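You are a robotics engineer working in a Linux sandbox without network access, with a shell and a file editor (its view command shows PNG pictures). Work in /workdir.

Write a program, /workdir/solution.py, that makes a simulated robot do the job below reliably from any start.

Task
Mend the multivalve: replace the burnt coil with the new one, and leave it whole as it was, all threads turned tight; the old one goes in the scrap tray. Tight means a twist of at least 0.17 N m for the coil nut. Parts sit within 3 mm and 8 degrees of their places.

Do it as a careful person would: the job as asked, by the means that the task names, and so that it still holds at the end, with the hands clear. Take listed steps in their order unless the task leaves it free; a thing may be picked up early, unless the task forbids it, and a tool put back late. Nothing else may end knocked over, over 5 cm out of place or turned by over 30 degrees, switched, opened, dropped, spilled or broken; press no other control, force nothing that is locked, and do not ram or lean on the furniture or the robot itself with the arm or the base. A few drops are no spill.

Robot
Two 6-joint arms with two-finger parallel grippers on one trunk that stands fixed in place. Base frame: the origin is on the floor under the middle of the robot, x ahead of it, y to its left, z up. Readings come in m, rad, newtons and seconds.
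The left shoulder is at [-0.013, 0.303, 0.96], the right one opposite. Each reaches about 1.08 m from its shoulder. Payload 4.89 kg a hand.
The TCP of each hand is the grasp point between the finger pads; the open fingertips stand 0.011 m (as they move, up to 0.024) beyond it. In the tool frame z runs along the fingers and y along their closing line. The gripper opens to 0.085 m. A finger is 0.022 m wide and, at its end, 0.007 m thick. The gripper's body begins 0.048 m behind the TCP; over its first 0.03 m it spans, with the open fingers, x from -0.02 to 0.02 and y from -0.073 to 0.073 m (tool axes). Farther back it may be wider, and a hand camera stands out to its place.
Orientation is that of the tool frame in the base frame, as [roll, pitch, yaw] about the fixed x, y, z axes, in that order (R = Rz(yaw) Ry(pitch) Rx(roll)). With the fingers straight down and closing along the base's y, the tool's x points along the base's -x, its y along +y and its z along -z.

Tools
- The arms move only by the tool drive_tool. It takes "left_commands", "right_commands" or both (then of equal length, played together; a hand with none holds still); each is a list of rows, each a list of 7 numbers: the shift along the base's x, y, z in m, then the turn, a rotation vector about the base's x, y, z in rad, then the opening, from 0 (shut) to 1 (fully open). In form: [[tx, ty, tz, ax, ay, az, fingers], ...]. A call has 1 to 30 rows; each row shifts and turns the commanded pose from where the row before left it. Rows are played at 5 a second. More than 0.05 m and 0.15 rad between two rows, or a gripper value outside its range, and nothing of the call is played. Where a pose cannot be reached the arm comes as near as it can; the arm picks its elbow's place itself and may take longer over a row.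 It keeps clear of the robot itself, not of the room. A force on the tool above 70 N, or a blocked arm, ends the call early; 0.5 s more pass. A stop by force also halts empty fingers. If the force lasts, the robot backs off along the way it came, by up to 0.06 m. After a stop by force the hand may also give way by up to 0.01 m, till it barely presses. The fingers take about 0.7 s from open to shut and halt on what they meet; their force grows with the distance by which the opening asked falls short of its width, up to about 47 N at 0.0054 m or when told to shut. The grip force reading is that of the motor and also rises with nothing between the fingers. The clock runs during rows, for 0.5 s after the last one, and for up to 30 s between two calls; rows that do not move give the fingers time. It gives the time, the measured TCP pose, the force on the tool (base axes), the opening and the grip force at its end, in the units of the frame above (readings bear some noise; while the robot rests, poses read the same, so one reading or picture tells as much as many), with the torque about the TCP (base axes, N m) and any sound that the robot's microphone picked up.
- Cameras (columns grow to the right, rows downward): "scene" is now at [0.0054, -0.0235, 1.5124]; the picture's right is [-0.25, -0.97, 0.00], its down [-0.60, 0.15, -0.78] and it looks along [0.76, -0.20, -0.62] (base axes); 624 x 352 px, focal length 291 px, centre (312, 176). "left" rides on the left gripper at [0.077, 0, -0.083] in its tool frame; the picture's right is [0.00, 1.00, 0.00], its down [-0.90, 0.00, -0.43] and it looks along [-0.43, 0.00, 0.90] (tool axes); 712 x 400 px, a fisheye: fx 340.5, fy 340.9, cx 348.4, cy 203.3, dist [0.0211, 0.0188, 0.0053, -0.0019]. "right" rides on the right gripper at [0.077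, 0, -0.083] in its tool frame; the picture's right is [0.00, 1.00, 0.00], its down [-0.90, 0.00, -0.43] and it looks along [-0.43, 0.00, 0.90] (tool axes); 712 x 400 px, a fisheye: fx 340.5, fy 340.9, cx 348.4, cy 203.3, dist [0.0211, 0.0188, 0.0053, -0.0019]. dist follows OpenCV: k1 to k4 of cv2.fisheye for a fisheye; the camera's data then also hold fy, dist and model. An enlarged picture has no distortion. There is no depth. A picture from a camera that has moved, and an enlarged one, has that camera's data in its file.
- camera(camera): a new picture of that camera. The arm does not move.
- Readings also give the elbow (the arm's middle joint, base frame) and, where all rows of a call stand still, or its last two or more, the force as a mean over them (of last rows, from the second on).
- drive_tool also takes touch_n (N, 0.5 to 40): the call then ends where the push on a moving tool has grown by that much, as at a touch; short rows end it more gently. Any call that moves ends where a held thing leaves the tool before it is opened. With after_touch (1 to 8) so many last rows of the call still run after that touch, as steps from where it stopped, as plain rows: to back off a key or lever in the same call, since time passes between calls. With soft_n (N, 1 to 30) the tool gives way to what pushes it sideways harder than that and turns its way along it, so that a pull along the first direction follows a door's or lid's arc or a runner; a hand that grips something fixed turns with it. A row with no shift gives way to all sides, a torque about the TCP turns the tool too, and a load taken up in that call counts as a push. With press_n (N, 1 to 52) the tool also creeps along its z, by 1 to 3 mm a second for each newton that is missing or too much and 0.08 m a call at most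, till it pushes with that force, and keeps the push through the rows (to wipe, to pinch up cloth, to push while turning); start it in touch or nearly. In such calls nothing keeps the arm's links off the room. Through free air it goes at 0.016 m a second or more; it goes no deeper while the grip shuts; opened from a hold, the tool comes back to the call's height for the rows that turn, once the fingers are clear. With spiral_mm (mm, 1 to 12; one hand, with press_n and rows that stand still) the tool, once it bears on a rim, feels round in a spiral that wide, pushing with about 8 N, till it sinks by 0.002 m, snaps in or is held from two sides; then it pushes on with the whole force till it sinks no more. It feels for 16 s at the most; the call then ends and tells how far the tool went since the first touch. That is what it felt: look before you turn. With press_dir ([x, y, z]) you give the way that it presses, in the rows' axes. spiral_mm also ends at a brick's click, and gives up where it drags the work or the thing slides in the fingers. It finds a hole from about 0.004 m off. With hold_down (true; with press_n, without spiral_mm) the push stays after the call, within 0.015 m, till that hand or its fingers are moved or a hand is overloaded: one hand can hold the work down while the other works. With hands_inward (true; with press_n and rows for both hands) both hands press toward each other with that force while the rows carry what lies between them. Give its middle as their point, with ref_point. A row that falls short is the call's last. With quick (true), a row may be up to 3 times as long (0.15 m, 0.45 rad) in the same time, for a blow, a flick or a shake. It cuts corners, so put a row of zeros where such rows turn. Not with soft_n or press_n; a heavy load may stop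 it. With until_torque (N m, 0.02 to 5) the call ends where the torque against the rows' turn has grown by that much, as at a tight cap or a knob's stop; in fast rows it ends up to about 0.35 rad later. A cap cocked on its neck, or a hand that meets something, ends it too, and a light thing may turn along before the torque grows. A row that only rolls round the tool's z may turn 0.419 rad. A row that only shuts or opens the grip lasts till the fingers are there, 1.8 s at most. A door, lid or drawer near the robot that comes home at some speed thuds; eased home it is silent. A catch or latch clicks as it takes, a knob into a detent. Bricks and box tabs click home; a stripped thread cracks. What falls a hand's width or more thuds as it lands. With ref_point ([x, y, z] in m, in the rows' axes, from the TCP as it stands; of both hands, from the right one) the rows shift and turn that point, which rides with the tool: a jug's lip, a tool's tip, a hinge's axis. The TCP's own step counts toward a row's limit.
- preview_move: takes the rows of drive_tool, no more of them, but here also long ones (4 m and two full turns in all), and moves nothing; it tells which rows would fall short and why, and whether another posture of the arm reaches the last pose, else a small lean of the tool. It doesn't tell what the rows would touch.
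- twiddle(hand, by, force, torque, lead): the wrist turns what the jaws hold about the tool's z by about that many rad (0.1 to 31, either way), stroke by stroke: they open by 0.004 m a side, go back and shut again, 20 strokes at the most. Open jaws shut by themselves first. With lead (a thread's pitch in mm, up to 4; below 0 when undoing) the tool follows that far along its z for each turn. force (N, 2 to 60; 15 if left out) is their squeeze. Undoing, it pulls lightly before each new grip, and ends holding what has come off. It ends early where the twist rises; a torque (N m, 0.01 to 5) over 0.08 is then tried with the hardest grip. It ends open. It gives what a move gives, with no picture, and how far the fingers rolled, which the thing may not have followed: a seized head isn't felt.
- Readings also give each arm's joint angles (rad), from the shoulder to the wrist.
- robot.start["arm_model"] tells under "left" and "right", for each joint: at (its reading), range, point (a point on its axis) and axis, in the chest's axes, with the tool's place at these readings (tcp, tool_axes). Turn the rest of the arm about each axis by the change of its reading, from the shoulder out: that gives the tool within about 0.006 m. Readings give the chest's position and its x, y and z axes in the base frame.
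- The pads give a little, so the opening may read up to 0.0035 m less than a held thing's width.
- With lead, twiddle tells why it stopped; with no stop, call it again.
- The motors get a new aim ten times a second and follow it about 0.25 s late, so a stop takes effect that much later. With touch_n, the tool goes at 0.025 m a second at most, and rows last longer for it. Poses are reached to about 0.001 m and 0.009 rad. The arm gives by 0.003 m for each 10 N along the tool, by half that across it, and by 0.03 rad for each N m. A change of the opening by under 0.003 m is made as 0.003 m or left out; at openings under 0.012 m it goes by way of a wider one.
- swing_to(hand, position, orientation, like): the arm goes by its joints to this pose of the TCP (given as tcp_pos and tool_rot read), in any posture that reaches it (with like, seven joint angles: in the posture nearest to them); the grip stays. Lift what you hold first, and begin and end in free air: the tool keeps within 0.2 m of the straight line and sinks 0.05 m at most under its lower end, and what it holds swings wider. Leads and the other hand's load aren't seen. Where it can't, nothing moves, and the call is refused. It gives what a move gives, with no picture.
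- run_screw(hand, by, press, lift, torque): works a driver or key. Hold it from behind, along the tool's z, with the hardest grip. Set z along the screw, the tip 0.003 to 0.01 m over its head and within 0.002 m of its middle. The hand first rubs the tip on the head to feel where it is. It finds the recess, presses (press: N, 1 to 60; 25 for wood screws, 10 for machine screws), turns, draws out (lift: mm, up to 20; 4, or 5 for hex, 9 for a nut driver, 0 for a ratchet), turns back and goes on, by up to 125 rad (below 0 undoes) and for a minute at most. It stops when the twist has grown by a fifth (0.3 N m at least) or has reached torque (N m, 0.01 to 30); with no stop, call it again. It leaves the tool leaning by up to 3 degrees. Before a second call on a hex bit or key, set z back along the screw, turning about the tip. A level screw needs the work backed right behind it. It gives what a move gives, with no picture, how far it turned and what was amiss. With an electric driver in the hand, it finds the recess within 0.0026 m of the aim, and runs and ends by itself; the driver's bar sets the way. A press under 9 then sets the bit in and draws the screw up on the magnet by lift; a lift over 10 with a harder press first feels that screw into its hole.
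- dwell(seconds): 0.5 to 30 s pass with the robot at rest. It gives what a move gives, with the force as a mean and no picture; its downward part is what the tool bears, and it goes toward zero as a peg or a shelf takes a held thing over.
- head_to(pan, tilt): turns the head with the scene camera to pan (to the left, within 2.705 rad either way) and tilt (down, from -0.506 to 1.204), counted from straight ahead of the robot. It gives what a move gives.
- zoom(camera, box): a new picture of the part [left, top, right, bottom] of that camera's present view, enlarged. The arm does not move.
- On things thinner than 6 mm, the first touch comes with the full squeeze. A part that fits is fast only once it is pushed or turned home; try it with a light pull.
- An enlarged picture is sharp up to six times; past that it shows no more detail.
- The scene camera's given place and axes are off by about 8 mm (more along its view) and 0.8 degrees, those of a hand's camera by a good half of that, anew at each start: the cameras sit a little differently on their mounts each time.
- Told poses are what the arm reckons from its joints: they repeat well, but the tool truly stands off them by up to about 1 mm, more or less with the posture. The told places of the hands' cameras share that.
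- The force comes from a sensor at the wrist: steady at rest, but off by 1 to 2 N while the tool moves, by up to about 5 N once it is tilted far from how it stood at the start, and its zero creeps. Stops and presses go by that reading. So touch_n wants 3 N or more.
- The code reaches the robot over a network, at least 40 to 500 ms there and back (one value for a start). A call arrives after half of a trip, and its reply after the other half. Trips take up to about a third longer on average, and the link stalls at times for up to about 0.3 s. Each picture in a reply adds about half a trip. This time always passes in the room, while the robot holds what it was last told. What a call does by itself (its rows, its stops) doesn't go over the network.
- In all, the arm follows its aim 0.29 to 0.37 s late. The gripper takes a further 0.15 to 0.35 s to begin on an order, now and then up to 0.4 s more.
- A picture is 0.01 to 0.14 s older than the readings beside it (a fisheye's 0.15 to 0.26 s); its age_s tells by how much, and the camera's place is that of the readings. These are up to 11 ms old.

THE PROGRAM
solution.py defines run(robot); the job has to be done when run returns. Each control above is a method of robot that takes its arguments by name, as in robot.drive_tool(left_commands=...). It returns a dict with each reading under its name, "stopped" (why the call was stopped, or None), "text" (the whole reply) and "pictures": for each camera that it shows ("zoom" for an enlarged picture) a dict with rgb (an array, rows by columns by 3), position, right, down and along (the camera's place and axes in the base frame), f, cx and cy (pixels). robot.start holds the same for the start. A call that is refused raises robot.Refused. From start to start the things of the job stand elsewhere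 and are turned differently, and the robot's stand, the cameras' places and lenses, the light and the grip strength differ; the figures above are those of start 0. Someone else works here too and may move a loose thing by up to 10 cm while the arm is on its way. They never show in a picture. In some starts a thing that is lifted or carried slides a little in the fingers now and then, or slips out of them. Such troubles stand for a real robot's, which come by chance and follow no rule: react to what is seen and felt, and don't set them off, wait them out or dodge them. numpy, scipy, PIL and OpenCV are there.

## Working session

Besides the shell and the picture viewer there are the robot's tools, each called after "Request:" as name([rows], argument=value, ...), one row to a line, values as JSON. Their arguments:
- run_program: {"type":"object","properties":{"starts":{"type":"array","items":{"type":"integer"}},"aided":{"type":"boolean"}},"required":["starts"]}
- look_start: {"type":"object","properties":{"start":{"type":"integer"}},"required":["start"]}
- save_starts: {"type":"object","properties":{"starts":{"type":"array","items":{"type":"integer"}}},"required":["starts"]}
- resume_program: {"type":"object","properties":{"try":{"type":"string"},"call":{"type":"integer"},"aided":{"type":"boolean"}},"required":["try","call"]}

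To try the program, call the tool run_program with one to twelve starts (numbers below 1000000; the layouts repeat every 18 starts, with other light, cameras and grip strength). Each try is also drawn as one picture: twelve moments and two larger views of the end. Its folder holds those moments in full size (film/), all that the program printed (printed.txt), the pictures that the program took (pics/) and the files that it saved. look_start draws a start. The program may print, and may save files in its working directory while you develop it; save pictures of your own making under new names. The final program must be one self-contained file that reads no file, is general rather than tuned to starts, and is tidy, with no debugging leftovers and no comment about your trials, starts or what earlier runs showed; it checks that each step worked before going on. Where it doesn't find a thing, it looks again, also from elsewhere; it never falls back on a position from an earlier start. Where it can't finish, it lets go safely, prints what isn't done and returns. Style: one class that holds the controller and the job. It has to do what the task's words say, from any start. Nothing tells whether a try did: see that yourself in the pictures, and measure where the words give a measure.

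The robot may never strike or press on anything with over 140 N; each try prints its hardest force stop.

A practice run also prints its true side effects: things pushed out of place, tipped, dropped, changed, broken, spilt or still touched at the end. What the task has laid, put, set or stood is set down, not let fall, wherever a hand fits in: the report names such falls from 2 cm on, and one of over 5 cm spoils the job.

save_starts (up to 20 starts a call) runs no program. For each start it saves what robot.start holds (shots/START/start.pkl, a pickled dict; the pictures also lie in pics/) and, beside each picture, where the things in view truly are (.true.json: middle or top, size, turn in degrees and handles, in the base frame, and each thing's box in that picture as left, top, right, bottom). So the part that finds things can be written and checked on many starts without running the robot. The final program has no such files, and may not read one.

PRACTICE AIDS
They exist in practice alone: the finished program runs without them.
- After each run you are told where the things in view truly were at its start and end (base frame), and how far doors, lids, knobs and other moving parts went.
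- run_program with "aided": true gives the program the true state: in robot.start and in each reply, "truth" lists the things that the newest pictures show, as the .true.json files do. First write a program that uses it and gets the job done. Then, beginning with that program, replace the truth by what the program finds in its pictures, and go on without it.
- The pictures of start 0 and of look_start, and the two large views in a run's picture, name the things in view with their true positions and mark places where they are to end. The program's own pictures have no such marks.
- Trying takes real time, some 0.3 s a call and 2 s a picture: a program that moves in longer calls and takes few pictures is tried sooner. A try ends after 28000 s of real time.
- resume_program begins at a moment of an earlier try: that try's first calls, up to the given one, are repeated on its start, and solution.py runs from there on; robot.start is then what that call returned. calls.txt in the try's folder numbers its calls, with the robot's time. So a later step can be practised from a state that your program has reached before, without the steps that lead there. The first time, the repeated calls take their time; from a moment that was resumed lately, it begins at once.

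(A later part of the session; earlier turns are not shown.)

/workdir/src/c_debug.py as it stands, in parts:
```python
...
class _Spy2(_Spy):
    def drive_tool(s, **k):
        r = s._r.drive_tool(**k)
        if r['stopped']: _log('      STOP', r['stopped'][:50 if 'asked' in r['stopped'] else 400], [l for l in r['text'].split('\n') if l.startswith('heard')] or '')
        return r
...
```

Request:
run_program(starts=[108,109,110,111,112,113,114,115,116,117,118,119])

```text
start 108: the program ran to its end; ended at 966 s after 432 calls; force stops 0; side effects: none; picture: runs/028_start108/film.png
truly, at the start (base frame, m): coil middle [0.827, -0.485, 0.777], turned -51.0 degrees; sealing collar middle [0.809, -0.305, 0.865], turned -87.0 degrees; coil nut middle [0.809, -0.305, 0.875], turned -87.0 degrees; housing lid middle [0.81, -0.322, 0.864], turned -87.0 degrees; burnt coil middle [0.809, -0.305, 0.845], turned -87.0 degrees; scrap top [0.89, -0.127, 0.766], turned -84.0 degrees; next turn key middle [0.729, 0.056, 0.789], slid to -0.0 (shut 0.0, open 0.003); back turn key middle [0.726, 0.102, 0.789], slid to -0.0 (shut 0.0, open 0.003); turn call box middle [0.728, 0.074, 0.774], turned -87.0 degrees; duster middle [0.721, -0.152, 0.774], its own corners [[0.76, -0.098, 0.765], [0.75, -0.095, 0.771], [0.737, -0.082, 0.772], [0.758, -0.096, 0.783]], 29% lying open; coin middle [0.71, 0.25, 0.768], turned -177.0 degrees; coin middle [0.692, 0.272, 0.768], turned -177.0 degrees; coin dish middle [0.717, 0.274, 0.771], turned -177.0 degrees; coin middle [0.738, 0.26, 0.768], turned -177.0 degrees
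truly, at the end (base frame, m): coil middle [0.809, -0.304, 0.845], turned -87.0 degrees; sealing collar middle [0.81, -0.305, 0.865], turned -88.0 degrees; coil nut middle [0.81, -0.305, 0.875], turned 83.0 degrees; housing lid middle [0.81, -0.322, 0.864], turned -83.0 degrees; burnt coil middle [0.888, -0.134, 0.781], turned -52.0 degrees; scrap top [0.89, -0.127, 0.766], turned -84.0 degrees; scrap tray middle [0.89, -0.127, 0.775], turned -84.0 degrees; duster middle [0.721, -0.152, 0.774], its own corners [[0.76, -0.098, 0.765], [0.75, -0.095, 0.771], [0.737, -0.082, 0.772], [0.758, -0.096, 0.783]], 29% lying open; multivalve middle [0.81, -0.322, 0.819], turned -87.0 degrees; next turn key middle [0.729, 0.056, 0.789], slid to -0.0 (shut 0.0, open 0.003); bulb kit box middle [0.917, 0.095, 0.797], turned -82.0 degrees; turn call box middle [0.728, 0.074, 0.774], turned -87.0 degrees; back turn key middle [0.726, 0.102, 0.789], slid to -0.0 (shut 0.0, open 0.003); till cash key middle [1.054, 0.087, 0.815], slid to -0.0 (shut 0.0, open 0.003); leaflet middle [1.172, -0.306, 0.895], turned -88.0 degrees; till total key middle [1.102, 0.089, 0.815], slid to -0.0 (shut 0.0, open 0.003)
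truly, parts that move: next turn key slides from 0 (shut) to 3 (open) mm: -0 at the start, -0 to -0 on the way, -0 at the end; back turn key slides from 0 (shut) to 3 (open) mm: -0 at the start, -0 to -0 on the way, -0 at the end; till cash key slides from 0 (shut) to 3 (open) mm: -0 at the start, -0 to -0 on the way, -0 at the end; till total key slides from 0 (shut) to 3 (open) mm: -0 at the start, -0 to -0 on the way, -0 at the end; till void key slides from 0 (shut) to 3 (open) mm: -0 at the start, -0 to -0 on the way, -0 at the end
Trying again to fit the new coil: the new coil slipped out of the fingers
The multivalve is mended.

start 109: the program ran to its end; ended at 857 s after 392 calls; force stops 0; side effects: none; picture: runs/028_start109/film.png
truly, at the start (base frame, m): coil middle [0.888, 0.186, 0.778], turned -142.0 degrees; sealing collar middle [0.778, 0.364, 0.866], turned -42.0 degrees; coil nut middle [0.778, 0.364, 0.877], turned -141.0 degrees; housing lid middle [0.79, 0.353, 0.865], turned -42.0 degrees; burnt coil middle [0.778, 0.364, 0.846], turned -42.0 degrees; scrap top [0.708, 0.546, 0.767], turned -39.0 degrees; next turn key middle [0.464, 0.561, 0.79], slid to -0.0 (shut 0.0, open 0.003); back turn key middle [0.43, 0.592, 0.79], slid to -0.0 (shut 0.0, open 0.003); turn call box middle [0.451, 0.573, 0.775], turned -42.0 degrees; duster middle [0.607, 0.41, 0.775], its own corners [[0.596, 0.475, 0.766], [0.587, 0.469, 0.772], [0.568, 0.47, 0.773], [0.593, 0.475, 0.784]], 29% lying open; coin middle [0.314, 0.684, 0.769], turned -132.0 degrees; coin middle [0.285, 0.687, 0.769], turned -132.0 degrees; coin middle [0.326, 0.711, 0.769], turned -132.0 degrees; coin dish middle [0.301, 0.706, 0.772], turned -132.0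 degrees; bulb kit box middle [0.569, 0.722, 0.798], turned -37.0 degrees; oil filter box middle [0.465, 0.801, 0.813], turned -48.0 degrees
truly, at the end (base frame, m): coil middle [0.778, 0.364, 0.846], turned -42.0 degrees; sealing collar middle [0.778, 0.364, 0.866], turned -43.0 degrees; coil nut middle [0.778, 0.364, 0.876], turned 104.0 degrees; housing lid middle [0.79, 0.353, 0.865], turned -42.0 degrees; burnt coil middle [0.707, 0.543, 0.782], turned -25.0 degrees; scrap top [0.708, 0.546, 0.767], turned -39.0 degrees; scrap tray middle [0.708, 0.546, 0.776], turned -39.0 degrees; duster middle [0.607, 0.41, 0.775], its own corners [[0.596, 0.475, 0.766], [0.587, 0.469, 0.772], [0.568, 0.47, 0.773], [0.593, 0.475, 0.784]], 29% lying open; multivalve middle [0.79, 0.353, 0.82], turned -42.0 degrees; bulb kit box middle [0.569, 0.722, 0.798], turned -37.0 degrees; till cash key middle [0.672, 0.813, 0.816], slid to -0.0 (shut 0.0, open 0.003); next turn key middle [0.464, 0.561, 0.79], slid to -0.0 (shut 0.0, open 0.003); till total key middle [0.703, 0.849, 0.816], slid to -0.0 (shut 0.0, open 0.003); turn call box middle [0.451, 0.573, 0.775], turned -42.0 degrees; back turn key middle [0.43, 0.592, 0.79], slid to -0.0 (shut 0.0, open 0.003); leaflet middle [1.041, 0.689, 0.896], turned -38.0 degrees
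truly, parts that move: next turn key slides from 0 (shut) to 3 (open) mm: -0 at the start, -0 to -0 on the way, -0 at the end; back turn key slides from 0 (shut) to 3 (open) mm: -0 at the start, -0 to -0 on the way, -0 at the end; till cash key slides from 0 (shut) to 3 (open) mm: -0 at the start, -0 to -0 on the way, -0 at the end; till total key slides from 0 (shut) to 3 (open) mm: -0 at the start, -0 to -0 on the way, -0 at the end; till void key slides from 0 (shut) to 3 (open) mm: -0 at the start, -0 to -0 on the way, -0 at the end
The multivalve is mended.

start 110: the program ran to its end; ended at 855 s after 428 calls; force stops 0; side effects: none; picture: runs/028_start110/film.png
truly, at the start (base frame, m): coil middle [1.018, 0.132, 0.771], turned 167.0 degrees; sealing collar middle [0.864, 0.213, 0.858], turned -51.0 degrees; coil nut middle [0.864, 0.213, 0.869], turned -51.0 degrees; housing lid middle [0.874, 0.2, 0.858], turned -51.0 degrees; burnt coil middle [0.864, 0.213, 0.839], turned -51.0 degrees; scrap top [0.823, 0.404, 0.76], turned -48.0 degrees; next turn key middle [0.585, 0.457, 0.783], slid to -0.0 (shut 0.0, open 0.003); back turn key middle [0.556, 0.493, 0.783], slid to -0.0 (shut 0.0, open 0.003); turn call box middle [0.574, 0.471, 0.768], turned -51.0 degrees; duster middle [0.702, 0.285, 0.767], its own corners [[0.702, 0.351, 0.759], [0.692, 0.347, 0.764], [0.674, 0.351, 0.765], [0.698, 0.352, 0.777]], 29% lying open
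truly, at the end (base frame, m): coil middle [0.864, 0.214, 0.839], turned -53.0 degrees; sealing collar middle [0.864, 0.213, 0.858], turned -52.0 degrees; coil nut middle [0.864, 0.214, 0.869], turned 139.0 degrees; housing lid middle [0.874, 0.2, 0.858], turned -51.0 degrees; burnt coil middle [0.823, 0.405, 0.775], turned -36.0 degrees; scrap top [0.823, 0.404, 0.76], turned -48.0 degrees; scrap tray middle [0.823, 0.404, 0.768], turned -48.0 degrees; duster middle [0.702, 0.285, 0.767], its own corners [[0.702, 0.351, 0.759], [0.692, 0.347, 0.764], [0.674, 0.351, 0.765], [0.698, 0.352, 0.777]], 29% lying open; multivalve middle [0.874, 0.2, 0.813], turned -51.0 degrees; bulb kit box middle [0.714, 0.6, 0.791], turned -46.0 degrees; till cash key middle [0.829, 0.674, 0.809], slid to -0.0 (shut 0.0, open 0.003); next turn key middle [0.585, 0.457, 0.783], slid to -0.0 (shut 0.0, open 0.003); till total key middle [0.866, 0.704, 0.809], slid to -0.0 (shut 0.0, open 0.003); turn call box middle [0.574, 0.471, 0.768], turned -51.0 degrees; back turn key middle [0.556, 0.493, 0.783], slid to -0.0 (shut 0.0, open 0.003); leaflet middle [1.188, 0.398, 0.888], turned -54.0 degrees
truly, parts that move: next turn key slides from 0 (shut) to 3 (open) mm: -0 at the start, -0 to -0 on the way, -0 at the end; back turn key slides from 0 (shut) to 3 (open) mm: -0 at the start, -0 to -0 on the way, -0 at the end; till cash key slides from 0 (shut) to 3 (open) mm: -0 at the start, -0 to -0 on the way, -0 at the end; till total key slides from 0 (shut) to 3 (open) mm: -0 at the start, -0 to -0 on the way, -0 at the end; till void key slides from 0 (shut) to 3 (open) mm: -0 at the start, -0 to -0 on the way, -0 at the end
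The multivalve is mended.

start 111: the program ran to its end; ended at 902 s after 412 calls; force stops 0; side effects: none; picture: runs/028_start111/film.png
truly, at the start (base frame, m): coil middle [0.945, -0.419, 0.784], turned 60.0 degrees; sealing collar middle [0.81, -0.289, 0.872], turned -84.0 degrees; coil nut middle [0.81, -0.289, 0.883], turned 98.0 degrees; housing lid middle [0.812, -0.306, 0.872], turned -84.0 degrees; burnt coil middle [0.81, -0.289, 0.852], turned -84.0 degrees; scrap top [0.88, -0.107, 0.773], turned -81.0 degrees; next turn key middle [0.709, 0.067, 0.796], slid to -0.0 (shut 0.0, open 0.003); back turn key middle [0.704, 0.113, 0.796], slid to -0.0 (shut 0.0, open 0.003); turn call box middle [0.707, 0.085, 0.781], turned -84.0 degrees; duster middle [0.713, -0.141, 0.781], its own corners [[0.749, -0.085, 0.772], [0.738, -0.083, 0.778], [0.725, -0.07, 0.779], [0.746, -0.083, 0.79]], 29% lying open
truly, at the end (base frame, m): coil middle [0.809, -0.288, 0.852], turned -84.0 degrees; sealing collar middle [0.81, -0.288, 0.872], turned -84.0 degrees; coil nut middle [0.81, -0.289, 0.882], turned 8.0 degrees; housing lid middle [0.812, -0.305, 0.872], turned -83.0 degrees; burnt coil middle [0.878, -0.112, 0.788], turned -72.0 degrees; scrap top [0.88, -0.107, 0.773], turned -81.0 degrees; scrap tray middle [0.88, -0.107, 0.782], turned -81.0 degrees; duster middle [0.713, -0.141, 0.781], its own corners [[0.749, -0.085, 0.772], [0.738, -0.083, 0.778], [0.725, -0.07, 0.779], [0.746, -0.083, 0.79]], 29% lying open; multivalve middle [0.812, -0.305, 0.826], turned -84.0 degrees; next turn key middle [0.709, 0.067, 0.796], slid to -0.0 (shut 0.0, open 0.003); bulb kit box middle [0.894, 0.117, 0.804], turned -79.0 degrees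; turn call box middle [0.707, 0.085, 0.781], turned -84.0 degrees; back turn key middle [0.704, 0.113, 0.796], slid to -0.0 (shut 0.0, open 0.003); till cash key middle [1.031, 0.116, 0.822], slid to -0.0 (shut 0.0, open 0.003); leaflet middle [1.166, -0.235, 0.902], turned -94.0 degrees; till total key middle [1.079, 0.121, 0.822], slid to -0.0 (shut 0.0, open 0.003)
truly, parts that move: next turn key slides from 0 (shut) to 3 (open) mm: -0 at the start, -0 to -0 on the way, -0 at the end; back turn key slides from 0 (shut) to 3 (open) mm: -0 at the start, -0 to -0 on the way, -0 at the end; till cash key slides from 0 (shut) to 3 (open) mm: -0 at the start, -0 to -0 on the way, -0 at the end; till total key slides from 0 (shut) to 3 (open) mm: -0 at the start, -0 to -0 on the way, -0 at the end; till void key slides from 0 (shut) to 3 (open) mm: -0 at the start, -0 to -0 on the way, -0 at the end
The multivalve is mended.

start 112: the program ran to its end; ended at 888 s after 406 calls; force stops 0; side effects: none; picture: runs/028_start112/film.png
truly, at the start (base frame, m): coil middle [1.044, 0.145, 0.766], turned 101.0 degrees; sealing collar middle [0.805, 0.268, 0.853], turned -46.0 degrees; coil nut middle [0.805, 0.268, 0.865], turned 93.0 degrees; housing lid middle [0.816, 0.256, 0.853], turned -46.0 degrees; burnt coil middle [0.805, 0.268, 0.834], turned -46.0 degrees; scrap top [0.75, 0.455, 0.755], turned -43.0 degrees; back turn key middle [0.476, 0.523, 0.778], slid to -0.0 (shut 0.0, open 0.003); next turn key middle [0.508, 0.49, 0.778], slid to -0.0 (shut 0.0, open 0.003); turn call box middle [0.496, 0.503, 0.763], turned -46.0 degrees; coin middle [0.368, 0.625, 0.756], turned -136.0 degrees; coin middle [0.339, 0.63, 0.756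], turned -136.0 degrees; coin middle [0.382, 0.65, 0.756], turned -136.0 degrees; coin dish middle [0.357, 0.647, 0.76], turned -136.0 degrees; duster middle [0.638, 0.327, 0.762], its own corners [[0.633, 0.393, 0.754], [0.623, 0.388, 0.759], [0.605, 0.39, 0.76], [0.629, 0.393, 0.772]], 29% lying open; bulb kit box middle [0.626, 0.642, 0.786], turned -41.0 degrees; oil filter box middle [0.529, 0.728, 0.801], turned -52.0 degrees
truly, at the end (base frame, m): coil middle [0.805, 0.269, 0.834], turned -47.0 degrees; sealing collar middle [0.805, 0.268, 0.853], turned -47.0 degrees; coil nut middle [0.805, 0.268, 0.864], turned 51.0 degrees; housing lid middle [0.816, 0.256, 0.853], turned -41.0 degrees; burnt coil middle [0.75, 0.458, 0.77], turned -30.0 degrees; scrap top [0.75, 0.455, 0.755], turned -43.0 degrees; scrap tray middle [0.75, 0.455, 0.763], turned -43.0 degrees; multivalve middle [0.816, 0.256, 0.808], turned -46.0 degrees; duster middle [0.638, 0.327, 0.762], its own corners [[0.633, 0.393, 0.754], [0.623, 0.388, 0.759], [0.605, 0.39, 0.76], [0.629, 0.393, 0.772]], 29% lying open; bulb kit box middle [0.626, 0.642, 0.786], turned -41.0 degrees; till cash key middle [0.735, 0.724, 0.804], slid to -0.0 (shut 0.0, open 0.003); next turn key middle [0.508, 0.49, 0.778], slid to -0.0 (shut 0.0, open 0.003); till total key middle [0.77, 0.758, 0.804], slid to -0.0 (shut 0.0, open 0.003); leaflet middle [1.096, 0.502, 0.883], turned -61.0 degrees; turn call box middle [0.496, 0.503, 0.763], turned -46.0 degrees; back turn key middle [0.476, 0.523, 0.778], slid to -0.0 (shut 0.0, open 0.003)
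truly, parts that move: back turn key slides from 0 (shut) to 3 (open) mm: -0 at the start, -0 to -0 on the way, -0 at the end; next turn key slides from 0 (shut) to 3 (open) mm: -0 at the start, -0 to -0 on the way, -0 at the end; till cash key slides from 0 (shut) to 3 (open) mm: -0 at the start, -0 to -0 on the way, -0 at the end; till total key slides from 0 (shut) to 3 (open) mm: -0 at the start, -0 to -0 on the way, -0 at the end; till void key slides from 0 (shut) to 3 (open) mm: -0 at the start, -0 to -0 on the way, -0 at the end; till no sale key slides from 0 (shut) to 3 (open) mm: -0 at the start, -0 to -0 on the way, -0 at the end
The multivalve is mended.

start 113: the program ran to its end; ended at 725 s after 361 calls; force stops 0; side effects: none; picture: runs/028_start113/film.png
truly, at the start (base frame, m): coil middle [0.85, 0.163, 0.784], turned 40.0 degrees; sealing collar middle [0.753, 0.386, 0.872], turned -48.0 degrees; coil nut middle [0.753, 0.386, 0.884], turned 99.0 degrees; housing lid middle [0.765, 0.373, 0.871], turned -48.0 degrees; burnt coil middle [0.753, 0.386, 0.852], turned -48.0 degrees; scrap top [0.705, 0.575, 0.773], turned -45.0 degrees; next turn key middle [0.465, 0.617, 0.796], slid to -0.0 (shut 0.0, open 0.003); duster middle [0.589, 0.45, 0.781], its own corners [[0.586, 0.516, 0.772], [0.576, 0.512, 0.778], [0.558, 0.515, 0.779], [0.582, 0.517, 0.79]], 29% lying open; back turn key middle [0.434, 0.652, 0.796], slid to -0.0 (shut 0.0, open 0.003); turn call box middle [0.453, 0.631, 0.781], turned -48.0 degrees; scrap tray middle [0.705, 0.575, 0.782], turned -45.0 degrees; bulb kit box middle [0.588, 0.765, 0.814], turned -135.0 degrees; multivalve middle [0.765, 0.373, 0.826], turned -48.0 degrees
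truly, at the end (base frame, m): coil middle [0.753, 0.386, 0.852], turned -48.0 degrees; sealing collar middle [0.754, 0.386, 0.872], turned -49.0 degrees; coil nut middle [0.753, 0.386, 0.882], turned 69.0 degrees; housing lid middle [0.765, 0.373, 0.871], turned -48.0 degrees; burnt coil middle [0.703, 0.573, 0.788], turned -31.0 degrees; scrap top [0.705, 0.575, 0.773], turned -45.0 degrees; scrap tray middle [0.705, 0.575, 0.782], turned -45.0 degrees; bulb kit box middle [0.588, 0.765, 0.814], turned -135.0 degrees; duster middle [0.589, 0.45, 0.781], its own corners [[0.586, 0.516, 0.772], [0.576, 0.512, 0.778], [0.558, 0.515, 0.779], [0.582, 0.517, 0.79]], 29% lying open; multivalve middle [0.765, 0.373, 0.826], turned -48.0 degrees; till cash key middle [0.7, 0.844, 0.822], slid to -0.0 (shut 0.0, open 0.003); leaflet middle [1.005, 0.682, 0.902], turned -47.0 degrees; next turn key middle [0.465, 0.617, 0.796], slid to -0.0 (shut 0.0, open 0.003); till total key middle [0.735, 0.876, 0.822], slid to -0.0 (shut 0.0, open 0.003); turn call box middle [0.453, 0.631, 0.781], turned -48.0 degrees; back turn key middle [0.434, 0.652, 0.796], slid to -0.0 (shut 0.0, open 0.003)
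truly, parts that move: next turn key slides from 0 (shut) to 3 (open) mm: -0 at the start, -0 to -0 on the way, -0 at the end; back turn key slides from 0 (shut) to 3 (open) mm: -0 at the start, -0 to -0 on the way, -0 at the end; till cash key slides from 0 (shut) to 3 (open) mm: -0 at the start, -0 to -0 on the way, -0 at the end; till total key slides from 0 (shut) to 3 (open) mm: -0 at the start, -0 to -0 on the way, -0 at the end; till void key slides from 0 (shut) to 3 (open) mm: -0 at the start, -0 to -0 on the way, -0 at the end
The multivalve is mended.

start 114: the program ran to its end; ended at 805 s after 401 calls; force stops 0; side effects: none; picture: runs/028_start114/film.png
truly, at the start (base frame, m): coil middle [0.941, 0.068, 0.768], turned -112.0 degrees; sealing collar middle [0.881, 0.292, 0.855], turned -41.0 degrees; coil nut middle [0.881, 0.292, 0.867], turned 68.0 degrees; housing lid middle [0.894, 0.281, 0.855], turned -41.0 degrees; burnt coil middle [0.881, 0.292, 0.836], turned -41.0 degrees; scrap top [0.81, 0.474, 0.757], turned -38.0 degrees; next turn key middle [0.566, 0.487, 0.78], slid to -0.0 (shut 0.0, open 0.003); back turn key middle [0.532, 0.518, 0.78], slid to -0.0 (shut 0.0, open 0.003); turn call box middle [0.553, 0.499, 0.765], turned -41.0 degrees; duster middle [0.709, 0.336, 0.764], its own corners [[0.699, 0.402, 0.756], [0.689, 0.396, 0.761], [0.671, 0.397, 0.762], [0.695, 0.402, 0.774]], 29% lying open
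truly, at the end (base frame, m): coil middle [0.881, 0.293, 0.836], turned -44.0 degrees; sealing collar middle [0.881, 0.292, 0.855], turned -41.0 degrees; coil nut middle [0.881, 0.292, 0.866], turned 33.0 degrees; housing lid middle [0.894, 0.281, 0.855], turned -41.0 degrees; burnt coil middle [0.812, 0.476, 0.772], turned -26.0 degrees; scrap top [0.81, 0.474, 0.757], turned -38.0 degrees; scrap tray middle [0.81, 0.474, 0.765], turned -38.0 degrees; multivalve middle [0.894, 0.281, 0.81], turned -41.0 degrees; duster middle [0.709, 0.336, 0.764], its own corners [[0.699, 0.402, 0.756], [0.689, 0.396, 0.761], [0.671, 0.397, 0.762], [0.695, 0.402, 0.774]], 29% lying open; bulb kit box middle [0.67, 0.649, 0.788], turned -36.0 degrees; leaflet middle [1.11, 0.558, 0.885], turned -45.0 degrees; till cash key middle [0.772, 0.741, 0.806], slid to -0.0 (shut 0.0, open 0.003); next turn key middle [0.566, 0.487, 0.78], slid to -0.0 (shut 0.0, open 0.003); till total key middle [0.803, 0.777, 0.806], slid to -0.0 (shut 0.0, open 0.003); turn call box middle [0.553, 0.499, 0.765], turned -41.0 degrees; back turn key middle [0.532, 0.518, 0.78], slid to -0.0 (shut 0.0, open 0.003)
truly, parts that move: next turn key slides from 0 (shut) to 3 (open) mm: -0 at the start, -0 to -0 on the way, -0 at the end; back turn key slides from 0 (shut) to 3 (open) mm: -0 at the start, -0 to -0 on the way, -0 at the end; till cash key slides from 0 (shut) to 3 (open) mm: -0 at the start, -0 to -0 on the way, -0 at the end; till total key slides from 0 (shut) to 3 (open) mm: -0 at the start, -0 to -0 on the way, -0 at the end; till void key slides from 0 (shut) to 3 (open) mm: -0 at the start, -0 to -0 on the way, -0 at the end
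The multivalve is mended.

start 115: the program ran to its end; ended at 814 s after 383 calls; force stops 0; side effects: none; picture: runs/028_start115/film.png
truly, at the start (base frame, m): coil middle [0.78, -0.442, 0.772], turned -77.0 degrees; housing lid middle [0.812, -0.303, 0.859], turned -86.0 degrees; burnt coil middle [0.81, -0.286, 0.84], turned -86.0 degrees; scrap top [0.888, -0.107, 0.761], turned -83.0 degrees; next turn key middle [0.725, 0.074, 0.784], slid to -0.0 (shut 0.0, open 0.003)
truly, at the end (base frame, m): coil middle [0.81, -0.286, 0.84], turned -85.0 degrees; sealing collar middle [0.81, -0.286, 0.859], turned -88.0 degrees; coil nut middle [0.81, -0.286, 0.87], turned 97.0 degrees; housing lid middle [0.812, -0.303, 0.859], turned -85.0 degrees; burnt coil middle [0.888, -0.117, 0.776], turned -75.0 degrees; scrap top [0.888, -0.107, 0.761], turned -83.0 degrees; scrap tray middle [0.888, -0.107, 0.769], turned -83.0 degrees; duster middle [0.72, -0.134, 0.768], its own corners [[0.759, -0.08, 0.76], [0.748, -0.077, 0.765], [0.735, -0.064, 0.766], [0.756, -0.078, 0.778]], 29% lying open; multivalve middle [0.812, -0.303, 0.814], turned -86.0 degrees; next turn key middle [0.725, 0.074, 0.784], slid to -0.0 (shut 0.0, open 0.003); bulb kit box middle [0.913, 0.115, 0.792], turned -81.0 degrees; turn call box middle [0.724, 0.092, 0.769], turned -86.0 degrees; back turn key middle [0.722, 0.12, 0.784], slid to -0.0 (shut 0.0, open 0.003); till cash key middle [1.05, 0.108, 0.81], slid to -0.0 (shut 0.0, open 0.003); till total key middle [1.098, 0.112, 0.81], slid to -0.0 (shut 0.0, open 0.003)
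truly, parts that move: next turn key slides from 0 (shut) to 3 (open) mm: -0 at the start, -0 to -0 on the way, -0 at the end; back turn key slides from 0 (shut) to 3 (open) mm: -0 at the start, -0 to -0 on the way, -0 at the end; till cash key slides from 0 (shut) to 3 (open) mm: -0 at the start, -0 to -0 on the way, -0 at the end; till total key slides from 0 (shut) to 3 (open) mm: -0 at the start, -0 to -0 on the way, -0 at the end; till void key slides from 0 (shut) to 3 (open) mm: -0 at the start, -0 to -0 on the way, -0 at the end
The multivalve is mended.

start 116: the program ran to its end; ended at 910 s after 416 calls; force stops 0; side effects: none; picture: runs/028_start116/film.png
truly, at the start (base frame, m): coil middle [0.829, 0.233, 0.773], turned -69.0 degrees; sealing collar middle [0.698, 0.403, 0.86], turned -48.0 degrees; coil nut middle [0.698, 0.403, 0.871], turned -48.0 degrees; housing lid middle [0.709, 0.391, 0.86], turned -48.0 degrees; burnt coil middle [0.698, 0.403, 0.841], turned -48.0 degrees; scrap top [0.649, 0.592, 0.762], turned -45.0 degrees; next turn key middle [0.409, 0.633, 0.785], slid to -0.0 (shut 0.0, open 0.003); back turn key middle [0.378, 0.668, 0.785], slid to -0.0 (shut 0.0, open 0.003); turn call box middle [0.397, 0.647, 0.77], turned -48.0 degrees; duster middle [0.533, 0.467, 0.769], its own corners [[0.53, 0.533, 0.761], [0.52, 0.529, 0.766], [0.502, 0.531, 0.767], [0.527, 0.533, 0.779]], 29% lying open; bulb kit box middle [0.531, 0.782, 0.793], turned -43.0 degrees; scrap tray middle [0.649, 0.592, 0.77], turned -45.0 degrees
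truly, at the end (base frame, m): coil middle [0.698, 0.403, 0.841], turned -48.0 degrees; sealing collar middle [0.697, 0.403, 0.86], turned -61.0 degrees; coil nut middle [0.698, 0.403, 0.871], turned 120.0 degrees; housing lid middle [0.709, 0.39, 0.86], turned -48.0 degrees; burnt coil middle [0.647, 0.591, 0.777], turned -32.0 degrees; scrap top [0.649, 0.592, 0.762], turned -45.0 degrees; scrap tray middle [0.649, 0.592, 0.77], turned -45.0 degrees; duster middle [0.533, 0.467, 0.769], its own corners [[0.53, 0.533, 0.761], [0.52, 0.529, 0.766], [0.502, 0.531, 0.767], [0.527, 0.533, 0.779]], 29% lying open; multivalve middle [0.709, 0.39, 0.815], turned -48.0 degrees; bulb kit box middle [0.531, 0.782, 0.793], turned -43.0 degrees; till cash key middle [0.642, 0.861, 0.811], slid to -0.0 (shut 0.0, open 0.003); next turn key middle [0.409, 0.633, 0.785], slid to -0.0 (shut 0.0, open 0.003); till total key middle [0.678, 0.893, 0.811], slid to -0.0 (shut 0.0, open 0.003); turn call box middle [0.397, 0.647, 0.77], turned -48.0 degrees; back turn key middle [0.378, 0.668, 0.785], slid to -0.0 (shut 0.0, open 0.003); till void key middle [0.713, 0.926, 0.811], slid to -0.0 (shut 0.0, open 0.003)
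truly, parts that move: next turn key slides from 0 (shut) to 3 (open) mm: -0 at the start, -0 to -0 on the way, -0 at the end; back turn key slides from 0 (shut) to 3 (open) mm: -0 at the start, -0 to -0 on the way, -0 at the end; till cash key slides from 0 (shut) to 3 (open) mm: -0 at the start, -0 to -0 on the way, -0 at the end; till total key slides from 0 (shut) to 3 (open) mm: -0 at the start, -0 to -0 on the way, -0 at the end; till void key slides from 0 (shut) to 3 (open) mm: -0 at the start, -0 to -0 on the way, -0 at the end; till no sale key slides from 0 (shut) to 3 (open) mm: -0 at the start, -0 to -0 on the way, -0 at the end
Trying again to put the burnt coil in the scrap tray: the burnt coil slipped out of the fingers
The multivalve is mended.

start 117: the program ran to its end; ended at 904 s after 441 calls; force stops 0; side effects: none; picture: runs/028_start117/film.png
truly, at the start (base frame, m): coil middle [0.959, 0.087, 0.767], turned 68.0 degrees; sealing collar middle [0.884, 0.235, 0.855], turned -46.0 degrees; coil nut middle [0.884, 0.235, 0.865], turned -46.0 degrees; housing lid middle [0.896, 0.223, 0.854], turned -46.0 degrees; burnt coil middle [0.884, 0.235, 0.835], turned -46.0 degrees; scrap top [0.829, 0.422, 0.756], turned -43.0 degrees; next turn key middle [0.588, 0.457, 0.779], slid to -0.0 (shut 0.0, open 0.003); back turn key middle [0.556, 0.49, 0.779], slid to -0.0 (shut 0.0, open 0.003); turn call box middle [0.575, 0.47, 0.764], turned -46.0 degrees; bulb kit box middle [0.705, 0.609, 0.797], turned 48.0 degrees; duster middle [0.717, 0.294, 0.764], its own corners [[0.712, 0.36, 0.755], [0.702, 0.355, 0.761], [0.684, 0.357, 0.762], [0.709, 0.36, 0.773]], 29% lying open; scrap tray middle [0.829, 0.422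, 0.765], turned -43.0 degrees; oil filter box middle [0.608, 0.695, 0.802], turned -52.0 degrees; till cash key middle [0.814, 0.691, 0.805], slid to -0.0 (shut 0.0, open 0.003); coin middle [0.448, 0.591, 0.757], turned -136.0 degrees; coin middle [0.461, 0.617, 0.757], turned -136.0 degrees
truly, at the end (base frame, m): coil middle [0.884, 0.236, 0.835], turned -48.0 degrees; sealing collar middle [0.883, 0.236, 0.855], turned -38.0 degrees; coil nut middle [0.884, 0.235, 0.865], turned 139.0 degrees; housing lid middle [0.896, 0.223, 0.854], turned -49.0 degrees; burnt coil middle [0.831, 0.425, 0.771], turned -29.0 degrees; scrap top [0.829, 0.422, 0.756], turned -43.0 degrees; scrap tray middle [0.829, 0.422, 0.765], turned -43.0 degrees; bulb kit box middle [0.705, 0.609, 0.797], turned 48.0 degrees; multivalve middle [0.896, 0.223, 0.809], turned -46.0 degrees; duster middle [0.717, 0.294, 0.764], its own corners [[0.712, 0.36, 0.755], [0.702, 0.355, 0.761], [0.684, 0.357, 0.762], [0.709, 0.36, 0.773]], 29% lying open; till cash key middle [0.814, 0.691, 0.805], slid to -0.0 (shut 0.0, open 0.003); next turn key middle [0.588, 0.457, 0.779], slid to -0.0 (shut 0.0, open 0.003); till total key middle [0.849, 0.725, 0.805], slid to -0.0 (shut 0.0, open 0.003); turn call box middle [0.575, 0.47, 0.764], turned -46.0 degrees; back turn key middle [0.556, 0.49, 0.779], slid to -0.0 (shut 0.0, open 0.003); till void key middle [0.884, 0.758, 0.805], slid to -0.0 (shut 0.0, open 0.003)
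truly, parts that move: next turn key slides from 0 (shut) to 3 (open) mm: -0 at the start, -0 to -0 on the way, -0 at the end; back turn key slides from 0 (shut) to 3 (open) mm: -0 at the start, -0 to -0 on the way, -0 at the end; till cash key slides from 0 (shut) to 3 (open) mm: -0 at the start, -0 to -0 on the way, -0 at the end; till total key slides from 0 (shut) to 3 (open) mm: -0 at the start, -0 to -0 on the way, -0 at the end; till void key slides from 0 (shut) to 3 (open) mm: -0 at the start, -0 to -0 on the way, -0 at the end
The multivalve is mended.

start 118: the program ran to its end; ended at 1104 s after 496 calls; force stops 0; side effects: none; picture: runs/028_start118/film.png
truly, at the start (base frame, m): coil middle [0.915, 0.285, 0.779], turned 77.0 degrees; sealing collar middle [0.747, 0.333, 0.867], turned -47.0 degrees; coil nut middle [0.747, 0.333, 0.878], turned 178.0 degrees; housing lid middle [0.759, 0.321, 0.866], turned -47.0 degrees; burnt coil middle [0.747, 0.333, 0.847], turned -47.0 degrees; scrap top [0.695, 0.521, 0.768], turned -44.0 degrees; next turn key middle [0.455, 0.56, 0.791], slid to -0.0 (shut 0.0, open 0.003); duster middle [0.581, 0.395, 0.776], its own corners [[0.578, 0.461, 0.767], [0.568, 0.456, 0.773], [0.549, 0.459, 0.774], [0.574, 0.461, 0.785]], 29% lying open; back turn key middle [0.424, 0.593, 0.791], slid to -0.0 (shut 0.0, open 0.003); turn call box middle [0.443, 0.573, 0.776], turned -47.0 degrees
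truly, at the end (base frame, m): coil middle [0.747, 0.333, 0.847], turned -48.0 degrees; sealing collar middle [0.747, 0.332, 0.867], turned -50.0 degrees; coil nut middle [0.747, 0.333, 0.877], turned 11.0 degrees; housing lid middle [0.759, 0.321, 0.866], turned -47.0 degrees; burnt coil middle [0.695, 0.521, 0.783], turned -30.0 degrees; scrap top [0.695, 0.521, 0.768], turned -44.0 degrees; scrap tray middle [0.695, 0.521, 0.777], turned -44.0 degrees; duster middle [0.581, 0.395, 0.776], its own corners [[0.578, 0.461, 0.767], [0.568, 0.456, 0.773], [0.549, 0.459, 0.774], [0.574, 0.461, 0.785]], 29% lying open; multivalve middle [0.759, 0.321, 0.821], turned -47.0 degrees; bulb kit box middle [0.575, 0.709, 0.799], turned -42.0 degrees; till cash key middle [0.686, 0.79, 0.817], slid to -0.0 (shut 0.0, open 0.003); next turn key middle [0.455, 0.56, 0.791], slid to -0.0 (shut 0.0, open 0.003); till total key middle [0.721, 0.823, 0.817], slid to -0.0 (shut 0.0, open 0.003); turn call box middle [0.443, 0.573, 0.776], turned -47.0 degrees; back turn key middle [0.424, 0.593, 0.791], slid to -0.0 (shut 0.0, open 0.003); leaflet middle [1.028, 0.637, 0.897], turned -46.0 degrees
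truly, parts that move: next turn key slides from 0 (shut) to 3 (open) mm: -0 at the start, -0 to -0 on the way, -0 at the end; back turn key slides from 0 (shut) to 3 (open) mm: -0 at the start, -0 to -0 on the way, -0 at the end; till cash key slides from 0 (shut) to 3 (open) mm: -0 at the start, -0 to -0 on the way, -0 at the end; till total key slides from 0 (shut) to 3 (open) mm: -0 at the start, -0 to -0 on the way, -0 at the end; till void key slides from 0 (shut) to 3 (open) mm: -0 at the start, -0 to -0 on the way, -0 at the end; till no sale key slides from 0 (shut) to 3 (open) mm: -0 at the start, -0 to -0 on the way, -0 at the end
Trying again to start the nut on its thread: the nut slipped out of the fingers
Trying again to start the nut on its thread: the hand met something above the nut
Trying again to start the nut on its thread: the hand met something above the nut
Trying again to start the nut on its thread: the nut slipped out of the fingers
The multivalve is mended.

start 119: the program ran to its end; ended at 766 s after 386 calls; force stops 0; side effects: none; picture: runs/028_start119/film.png
truly, at the start (base frame, m): coil middle [0.886, 0.262, 0.766], turned -129.0 degrees; sealing collar middle [0.702, 0.38, 0.854], turned -48.0 degrees; coil nut middle [0.702, 0.38, 0.864], turned -48.0 degrees; housing lid middle [0.713, 0.367, 0.854], turned -48.0 degrees; burnt coil middle [0.702, 0.38, 0.834], turned -48.0 degrees; scrap top [0.654, 0.569, 0.755], turned -45.0 degrees; next turn key middle [0.415, 0.613, 0.778], slid to -0.0 (shut 0.0, open 0.003); back turn key middle [0.384, 0.647, 0.778], slid to -0.0 (shut 0.0, open 0.003); turn call box middle [0.403, 0.626, 0.763], turned -48.0 degrees; duster middle [0.537, 0.445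, 0.763], its own corners [[0.535, 0.511, 0.754], [0.525, 0.507, 0.76], [0.507, 0.51, 0.761], [0.532, 0.512, 0.772]], 29% lying open; bulb kit box middle [0.538, 0.76, 0.786], turned -43.0 degrees; coin middle [0.28, 0.753, 0.757], turned -138.0 degrees; coin middle [0.295, 0.778, 0.757], turned -138.0 degrees; coin middle [0.251, 0.759, 0.757], turned -138.0 degrees; oil filter box middle [0.444, 0.85, 0.801], turned -54.0 degrees
truly, at the end (base frame, m): coil middle [0.702, 0.379, 0.834], turned -49.0 degrees; sealing collar middle [0.702, 0.379, 0.854], turned -51.0 degrees; coil nut middle [0.702, 0.38, 0.864], turned 112.0 degrees; housing lid middle [0.713, 0.367, 0.854], turned -48.0 degrees; burnt coil middle [0.654, 0.568, 0.77], turned -31.0 degrees; scrap top [0.654, 0.569, 0.755], turned -45.0 degrees; scrap tray middle [0.654, 0.569, 0.764], turned -45.0 degrees; duster middle [0.537, 0.445, 0.763], its own corners [[0.535, 0.511, 0.754], [0.525, 0.507, 0.76], [0.507, 0.51, 0.761], [0.532, 0.512, 0.772]], 29% lying open; multivalve middle [0.713, 0.367, 0.808], turned -48.0 degrees; bulb kit box middle [0.538, 0.76, 0.786], turned -43.0 degrees; till cash key middle [0.65, 0.838, 0.804], slid to -0.0 (shut 0.0, open 0.003); next turn key middle [0.415, 0.613, 0.778], slid to -0.0 (shut 0.0, open 0.003); till total key middle [0.686, 0.87, 0.804], slid to -0.0 (shut 0.0, open 0.003); turn call box middle [0.403, 0.626, 0.763], turned -48.0 degrees; back turn key middle [0.384, 0.647, 0.778], slid to -0.0 (shut 0.0, open 0.003); till void key middle [0.722, 0.902, 0.804], slid to -0.0 (shut 0.0, open 0.003)
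truly, parts that move: next turn key slides from 0 (shut) to 3 (open) mm: -0 at the start, -0 to -0 on the way, -0 at the end; back turn key slides from 0 (shut) to 3 (open) mm: -0 at the start, -0 to -0 on the way, -0 at the end; till cash key slides from 0 (shut) to 3 (open) mm: -0 at the start, -0 to -0 on the way, -0 at the end; till total key slides from 0 (shut) to 3 (open) mm: -0 at the start, -0 to -0 on the way, -0 at the end; till void key slides from 0 (shut) to 3 (open) mm: -0 at the start, -0 to -0 on the way, -0 at the end; till no sale key slides from 0 (shut) to 3 (open) mm: -0 at the start, -0 to -0 on the way, -0 at the end
The multivalve is mended.
```

View /workdir/runs/028_start118/film.png

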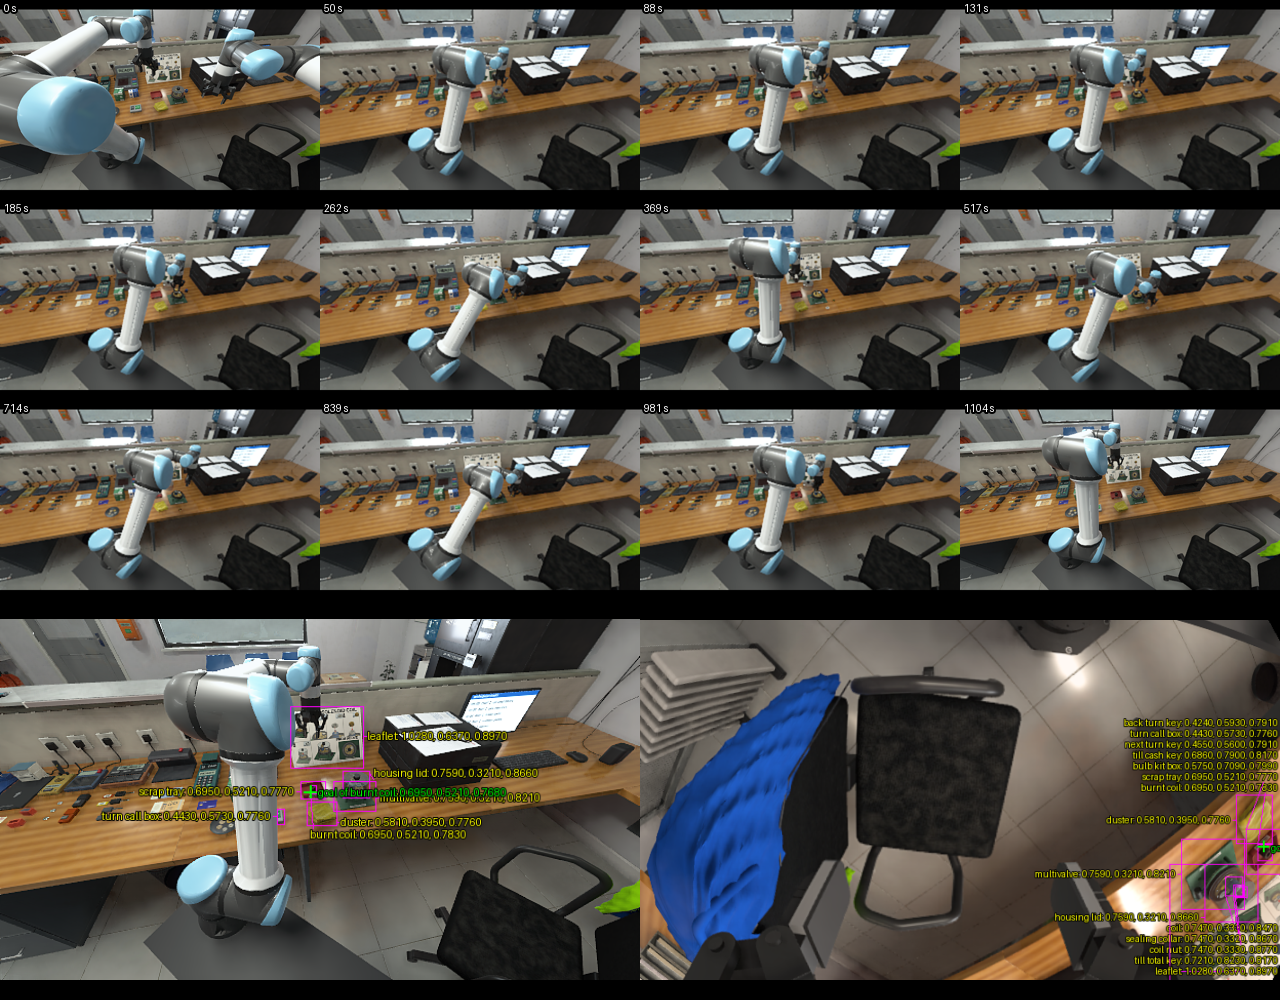

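```bash
cd /workdir && cp solution.py old/solution_final1.py && md5sum solution.py && ls dev && tail -62 runs/028_start119/calls.txt | cut -c1-150 | head -26
```

```text
322e1d115df73935e68175b44ecd6f3b  solution.py
a.png
b.png
base.py
build.sh
colstat.py
e1.py
e2.py
e3.py
e4.py
e5.py
e6.py
e7.py
e8.py
e9.py
ev.sh
knobs.pkl
mont.py
plan_test.py
rings.py
show.py
t1.py
t10.py
t11.py
t12.py
t13.py
t14.py
t15.py
t16.py
t17.py
t18.py
t19.py
t2.py
t20.py
t21.py
t22.py
t3.py
t4.py
t5.py
t6.py
t7.py
t8.py
t9.py
truth.py
vis.py
x_drop.py
x_flip.py
x_move.py
325 646.4 s zoom
326 647.8 s drive_tool
327 649.4 s drive_tool
328 655.0 s drive_tool
329 656.7 s drive_tool
330 660.1 s drive_tool
331 660.2 s zoom
332 661.8 s drive_tool
333 663.0 s drive_tool
334 664.1 s drive_tool
335 665.7 s drive_tool
336 671.8 s drive_tool
337 672.9 s dwell
338 674.3 s drive_tool
339 676.1 s drive_tool
340 677.9 s drive_tool
341 679.7 s drive_tool
342 681.5 s drive_tool
343 683.2 s drive_tool
344 685.0 s drive_tool
345 686.8 s drive_tool
346 688.7 s drive_tool
347 690.5 s drive_tool
348 692.3 s drive_tool
349 694.1 s drive_tool
350 695.9 s drive_tool
```

```bash
cd /workdir && python3 - <<'E'
import glob
for f in sorted(glob.glob('runs/028_*/calls.txt')):
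    L=[l.split() for l in open(f) if l[0].isdigit()]
    d=[i for i,l in enumerate(L) if l[3]=='dwell'][-2]
    z=next(i for i in range(d,len(L)) if L[i][3]=='zoom')
    print(f.split('/')[1],L[d][0],L[z][0])
E
cat > solution.py <<'E'
import numpy as np
def run(robot):
    s=robot.start
    hand='left' if s['left_tcp_pos'][2]<s['right_tcp_pos'][2] else 'right'
    def d(rows): return robot.drive_tool(**{hand+'_commands':rows})
    def yaw(): return {t['name']:t.get('yaw') for t in robot.camera(camera=hand)['truth']}.get('coil nut')
    o=s[hand+'_grip_width']/.085
    r=d([[0,0,-.004,0,0,0,o]]*10+[[0,0,0,0,0,0,o]]*3); zero=r[hand+'_moment'][2]
    d([[0]*7]*4); out=[]
    y0=yaw()
    for i in range(16):
        r=d([[0,0,0,0,0,.02,0]]+[[0]*7]*2); out.append('%.2f/%d'%(zero-r[hand+'_moment'][2],yaw()-y0))
    print('undoing twist / nut turn:',' '.join(out))
E
```

```text
028_start108 385 400
028_start109 349 361
028_start110 377 392
028_start111 367 379
028_start112 362 376
028_start113 320 331
028_start114 358 370
028_start115 343 354
028_start116 375 386
028_start117 410 413
028_start118 446 461
028_start119 337 356
```

Request:
resume_program(try="028_start119", call=356, aided=true)

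```text
start 119: the program ran to its end; ended at 738 s after 35 calls; force stops 0; side effects: mv hood is still touched; mv nut is still touched; picture: runs/029_start119/film.png
truly, at the start (base frame, m): coil middle [0.886, 0.262, 0.766], turned -129.0 degrees; sealing collar middle [0.702, 0.38, 0.854], turned -48.0 degrees; coil nut middle [0.702, 0.38, 0.864], turned -48.0 degrees; housing lid middle [0.713, 0.367, 0.854], turned -48.0 degrees; burnt coil middle [0.702, 0.38, 0.834], turned -48.0 degrees; scrap top [0.654, 0.569, 0.755], turned -45.0 degrees; next turn key middle [0.415, 0.613, 0.778], slid to -0.0 (shut 0.0, open 0.003); back turn key middle [0.384, 0.647, 0.778], slid to -0.0 (shut 0.0, open 0.003); turn call box middle [0.403, 0.626, 0.763], turned -48.0 degrees; duster middle [0.537, 0.445, 0.763], its own corners [[0.535, 0.511, 0.754], [0.525, 0.507, 0.76], [0.507, 0.51, 0.761], [0.532, 0.512, 0.772]], 29% lying open; bulb kit box middle [0.538, 0.76, 0.786], turned -43.0 degrees; coin middle [0.28, 0.753, 0.757], turned -138.0 degrees; coin middle [0.295, 0.778, 0.757], turned -138.0 degrees; coin middle [0.251, 0.759, 0.757], turned -138.0 degrees; oil filter box middle [0.444, 0.85, 0.801], turned -54.0 degrees
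truly, at the end (base frame, m): coil middle [0.702, 0.379, 0.834], turned -48.0 degrees; sealing collar middle [0.702, 0.379, 0.854], turned -47.0 degrees; coil nut middle [0.702, 0.38, 0.864], turned 131.0 degrees; housing lid middle [0.819, 0.517, 0.791], turned -38.0 degrees; burnt coil middle [0.654, 0.568, 0.77], turned -31.0 degrees; scrap top [0.654, 0.569, 0.755], turned -45.0 degrees; multivalve middle [0.713, 0.367, 0.808], turned -48.0 degrees; duster middle [0.537, 0.445, 0.763], its own corners [[0.535, 0.511, 0.754], [0.525, 0.507, 0.76], [0.507, 0.51, 0.761], [0.532, 0.512, 0.772]], 29% lying open; scrap tray middle [0.654, 0.569, 0.764], turned -45.0 degrees; leaflet middle [1.032, 0.585, 0.884], turned -50.0 degrees; next turn key middle [0.415, 0.613, 0.778], slid to -0.0 (shut 0.0, open 0.003); turn call box middle [0.403, 0.626, 0.763], turned -48.0 degrees; bulb kit box middle [0.538, 0.76, 0.786], turned -43.0 degrees
truly, parts that move: next turn key slides from 0 (shut) to 3 (open) mm: -0 at the start, -0 to -0 on the way, -0 at the end; back turn key slides from 0 (shut) to 3 (open) mm: -0 at the start, -0 to -0 on the way, -0 at the end; till cash key slides from 0 (shut) to 3 (open) mm: -0 at the start, -0 to -0 on the way, -0 at the end; till total key slides from 0 (shut) to 3 (open) mm: -0 at the start, -0 to -0 on the way, -0 at the end; till void key slides from 0 (shut) to 3 (open) mm: -0 at the start, -0 to -0 on the way, -0 at the end; till no sale key slides from 0 (shut) to 3 (open) mm: -0 at the start, -0 to -0 on the way, -0 at the end
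undoing twist / nut turn: 0.27/1 0.13/2 0.14/3 0.11/4 0.14/6 0.18/7 0.13/8 0.17/9 0.04/10 0.05/11 0.09/13 0.11/14 0.05/15 0.03/16 0.05/18 0.15/19
```

Request:
resume_program(try="028_start115", call=354, aided=true)

```text
start 115: the program ran to its end; ended at 785 s after 35 calls; force stops 0; side effects: mv nut is still touched; picture: runs/030_start115/film.png
truly, at the start (base frame, m): coil middle [0.78, -0.442, 0.772], turned -77.0 degrees; housing lid middle [0.812, -0.303, 0.859], turned -86.0 degrees; burnt coil middle [0.81, -0.286, 0.84], turned -86.0 degrees; scrap top [0.888, -0.107, 0.761], turned -83.0 degrees; next turn key middle [0.725, 0.074, 0.784], slid to -0.0 (shut 0.0, open 0.003)
truly, at the end (base frame, m): coil middle [0.81, -0.286, 0.84], turned -83.0 degrees; sealing collar middle [0.81, -0.286, 0.859], turned -83.0 degrees; coil nut middle [0.81, -0.286, 0.87], turned 103.0 degrees; housing lid middle [0.827, 0.012, 0.797], turned -63.0 degrees; burnt coil middle [0.888, -0.117, 0.776], turned -75.0 degrees; scrap top [0.888, -0.107, 0.761], turned -83.0 degrees; multivalve middle [0.812, -0.303, 0.814], turned -86.0 degrees; duster middle [0.72, -0.134, 0.768], its own corners [[0.759, -0.08, 0.76], [0.748, -0.077, 0.765], [0.735, -0.064, 0.766], [0.756, -0.078, 0.778]], 29% lying open; scrap tray middle [0.888, -0.107, 0.769], turned -83.0 degrees; next turn key middle [0.725, 0.074, 0.784], slid to -0.0 (shut 0.0, open 0.003); turn call box middle [0.724, 0.092, 0.769], turned -86.0 degrees; bulb kit box middle [0.913, 0.115, 0.792], turned -81.0 degrees; back turn key middle [0.722, 0.12, 0.784], slid to -0.0 (shut 0.0, open 0.003); leaflet middle [1.246, -0.175, 0.889], turned -81.0 degrees
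truly, parts that move: next turn key slides from 0 (shut) to 3 (open) mm: -0 at the start, -0 to -0 on the way, -0 at the end; back turn key slides from 0 (shut) to 3 (open) mm: -0 at the start, -0 to -0 on the way, -0 at the end; till cash key slides from 0 (shut) to 3 (open) mm: -0 at the start, -0 to -0 on the way, -0 at the end; till total key slides from 0 (shut) to 3 (open) mm: -0 at the start, -0 to -0 on the way, -0 at the end; till void key slides from 0 (shut) to 3 (open) mm: -0 at the start, -0 to -0 on the way, -0 at the end; till no sale key slides from 0 (shut) to 3 (open) mm: -0 at the start, -0 to -0 on the way, -0 at the end
undoing twist / nut turn: 0.29/1 0.23/1 0.18/2 0.17/2 0.19/3 0.31/3 0.27/4 0.15/4 0.29/4 0.15/5 0.16/5 0.13/5 0.03/5 0.19/6 0.14/6 0.09/6
```

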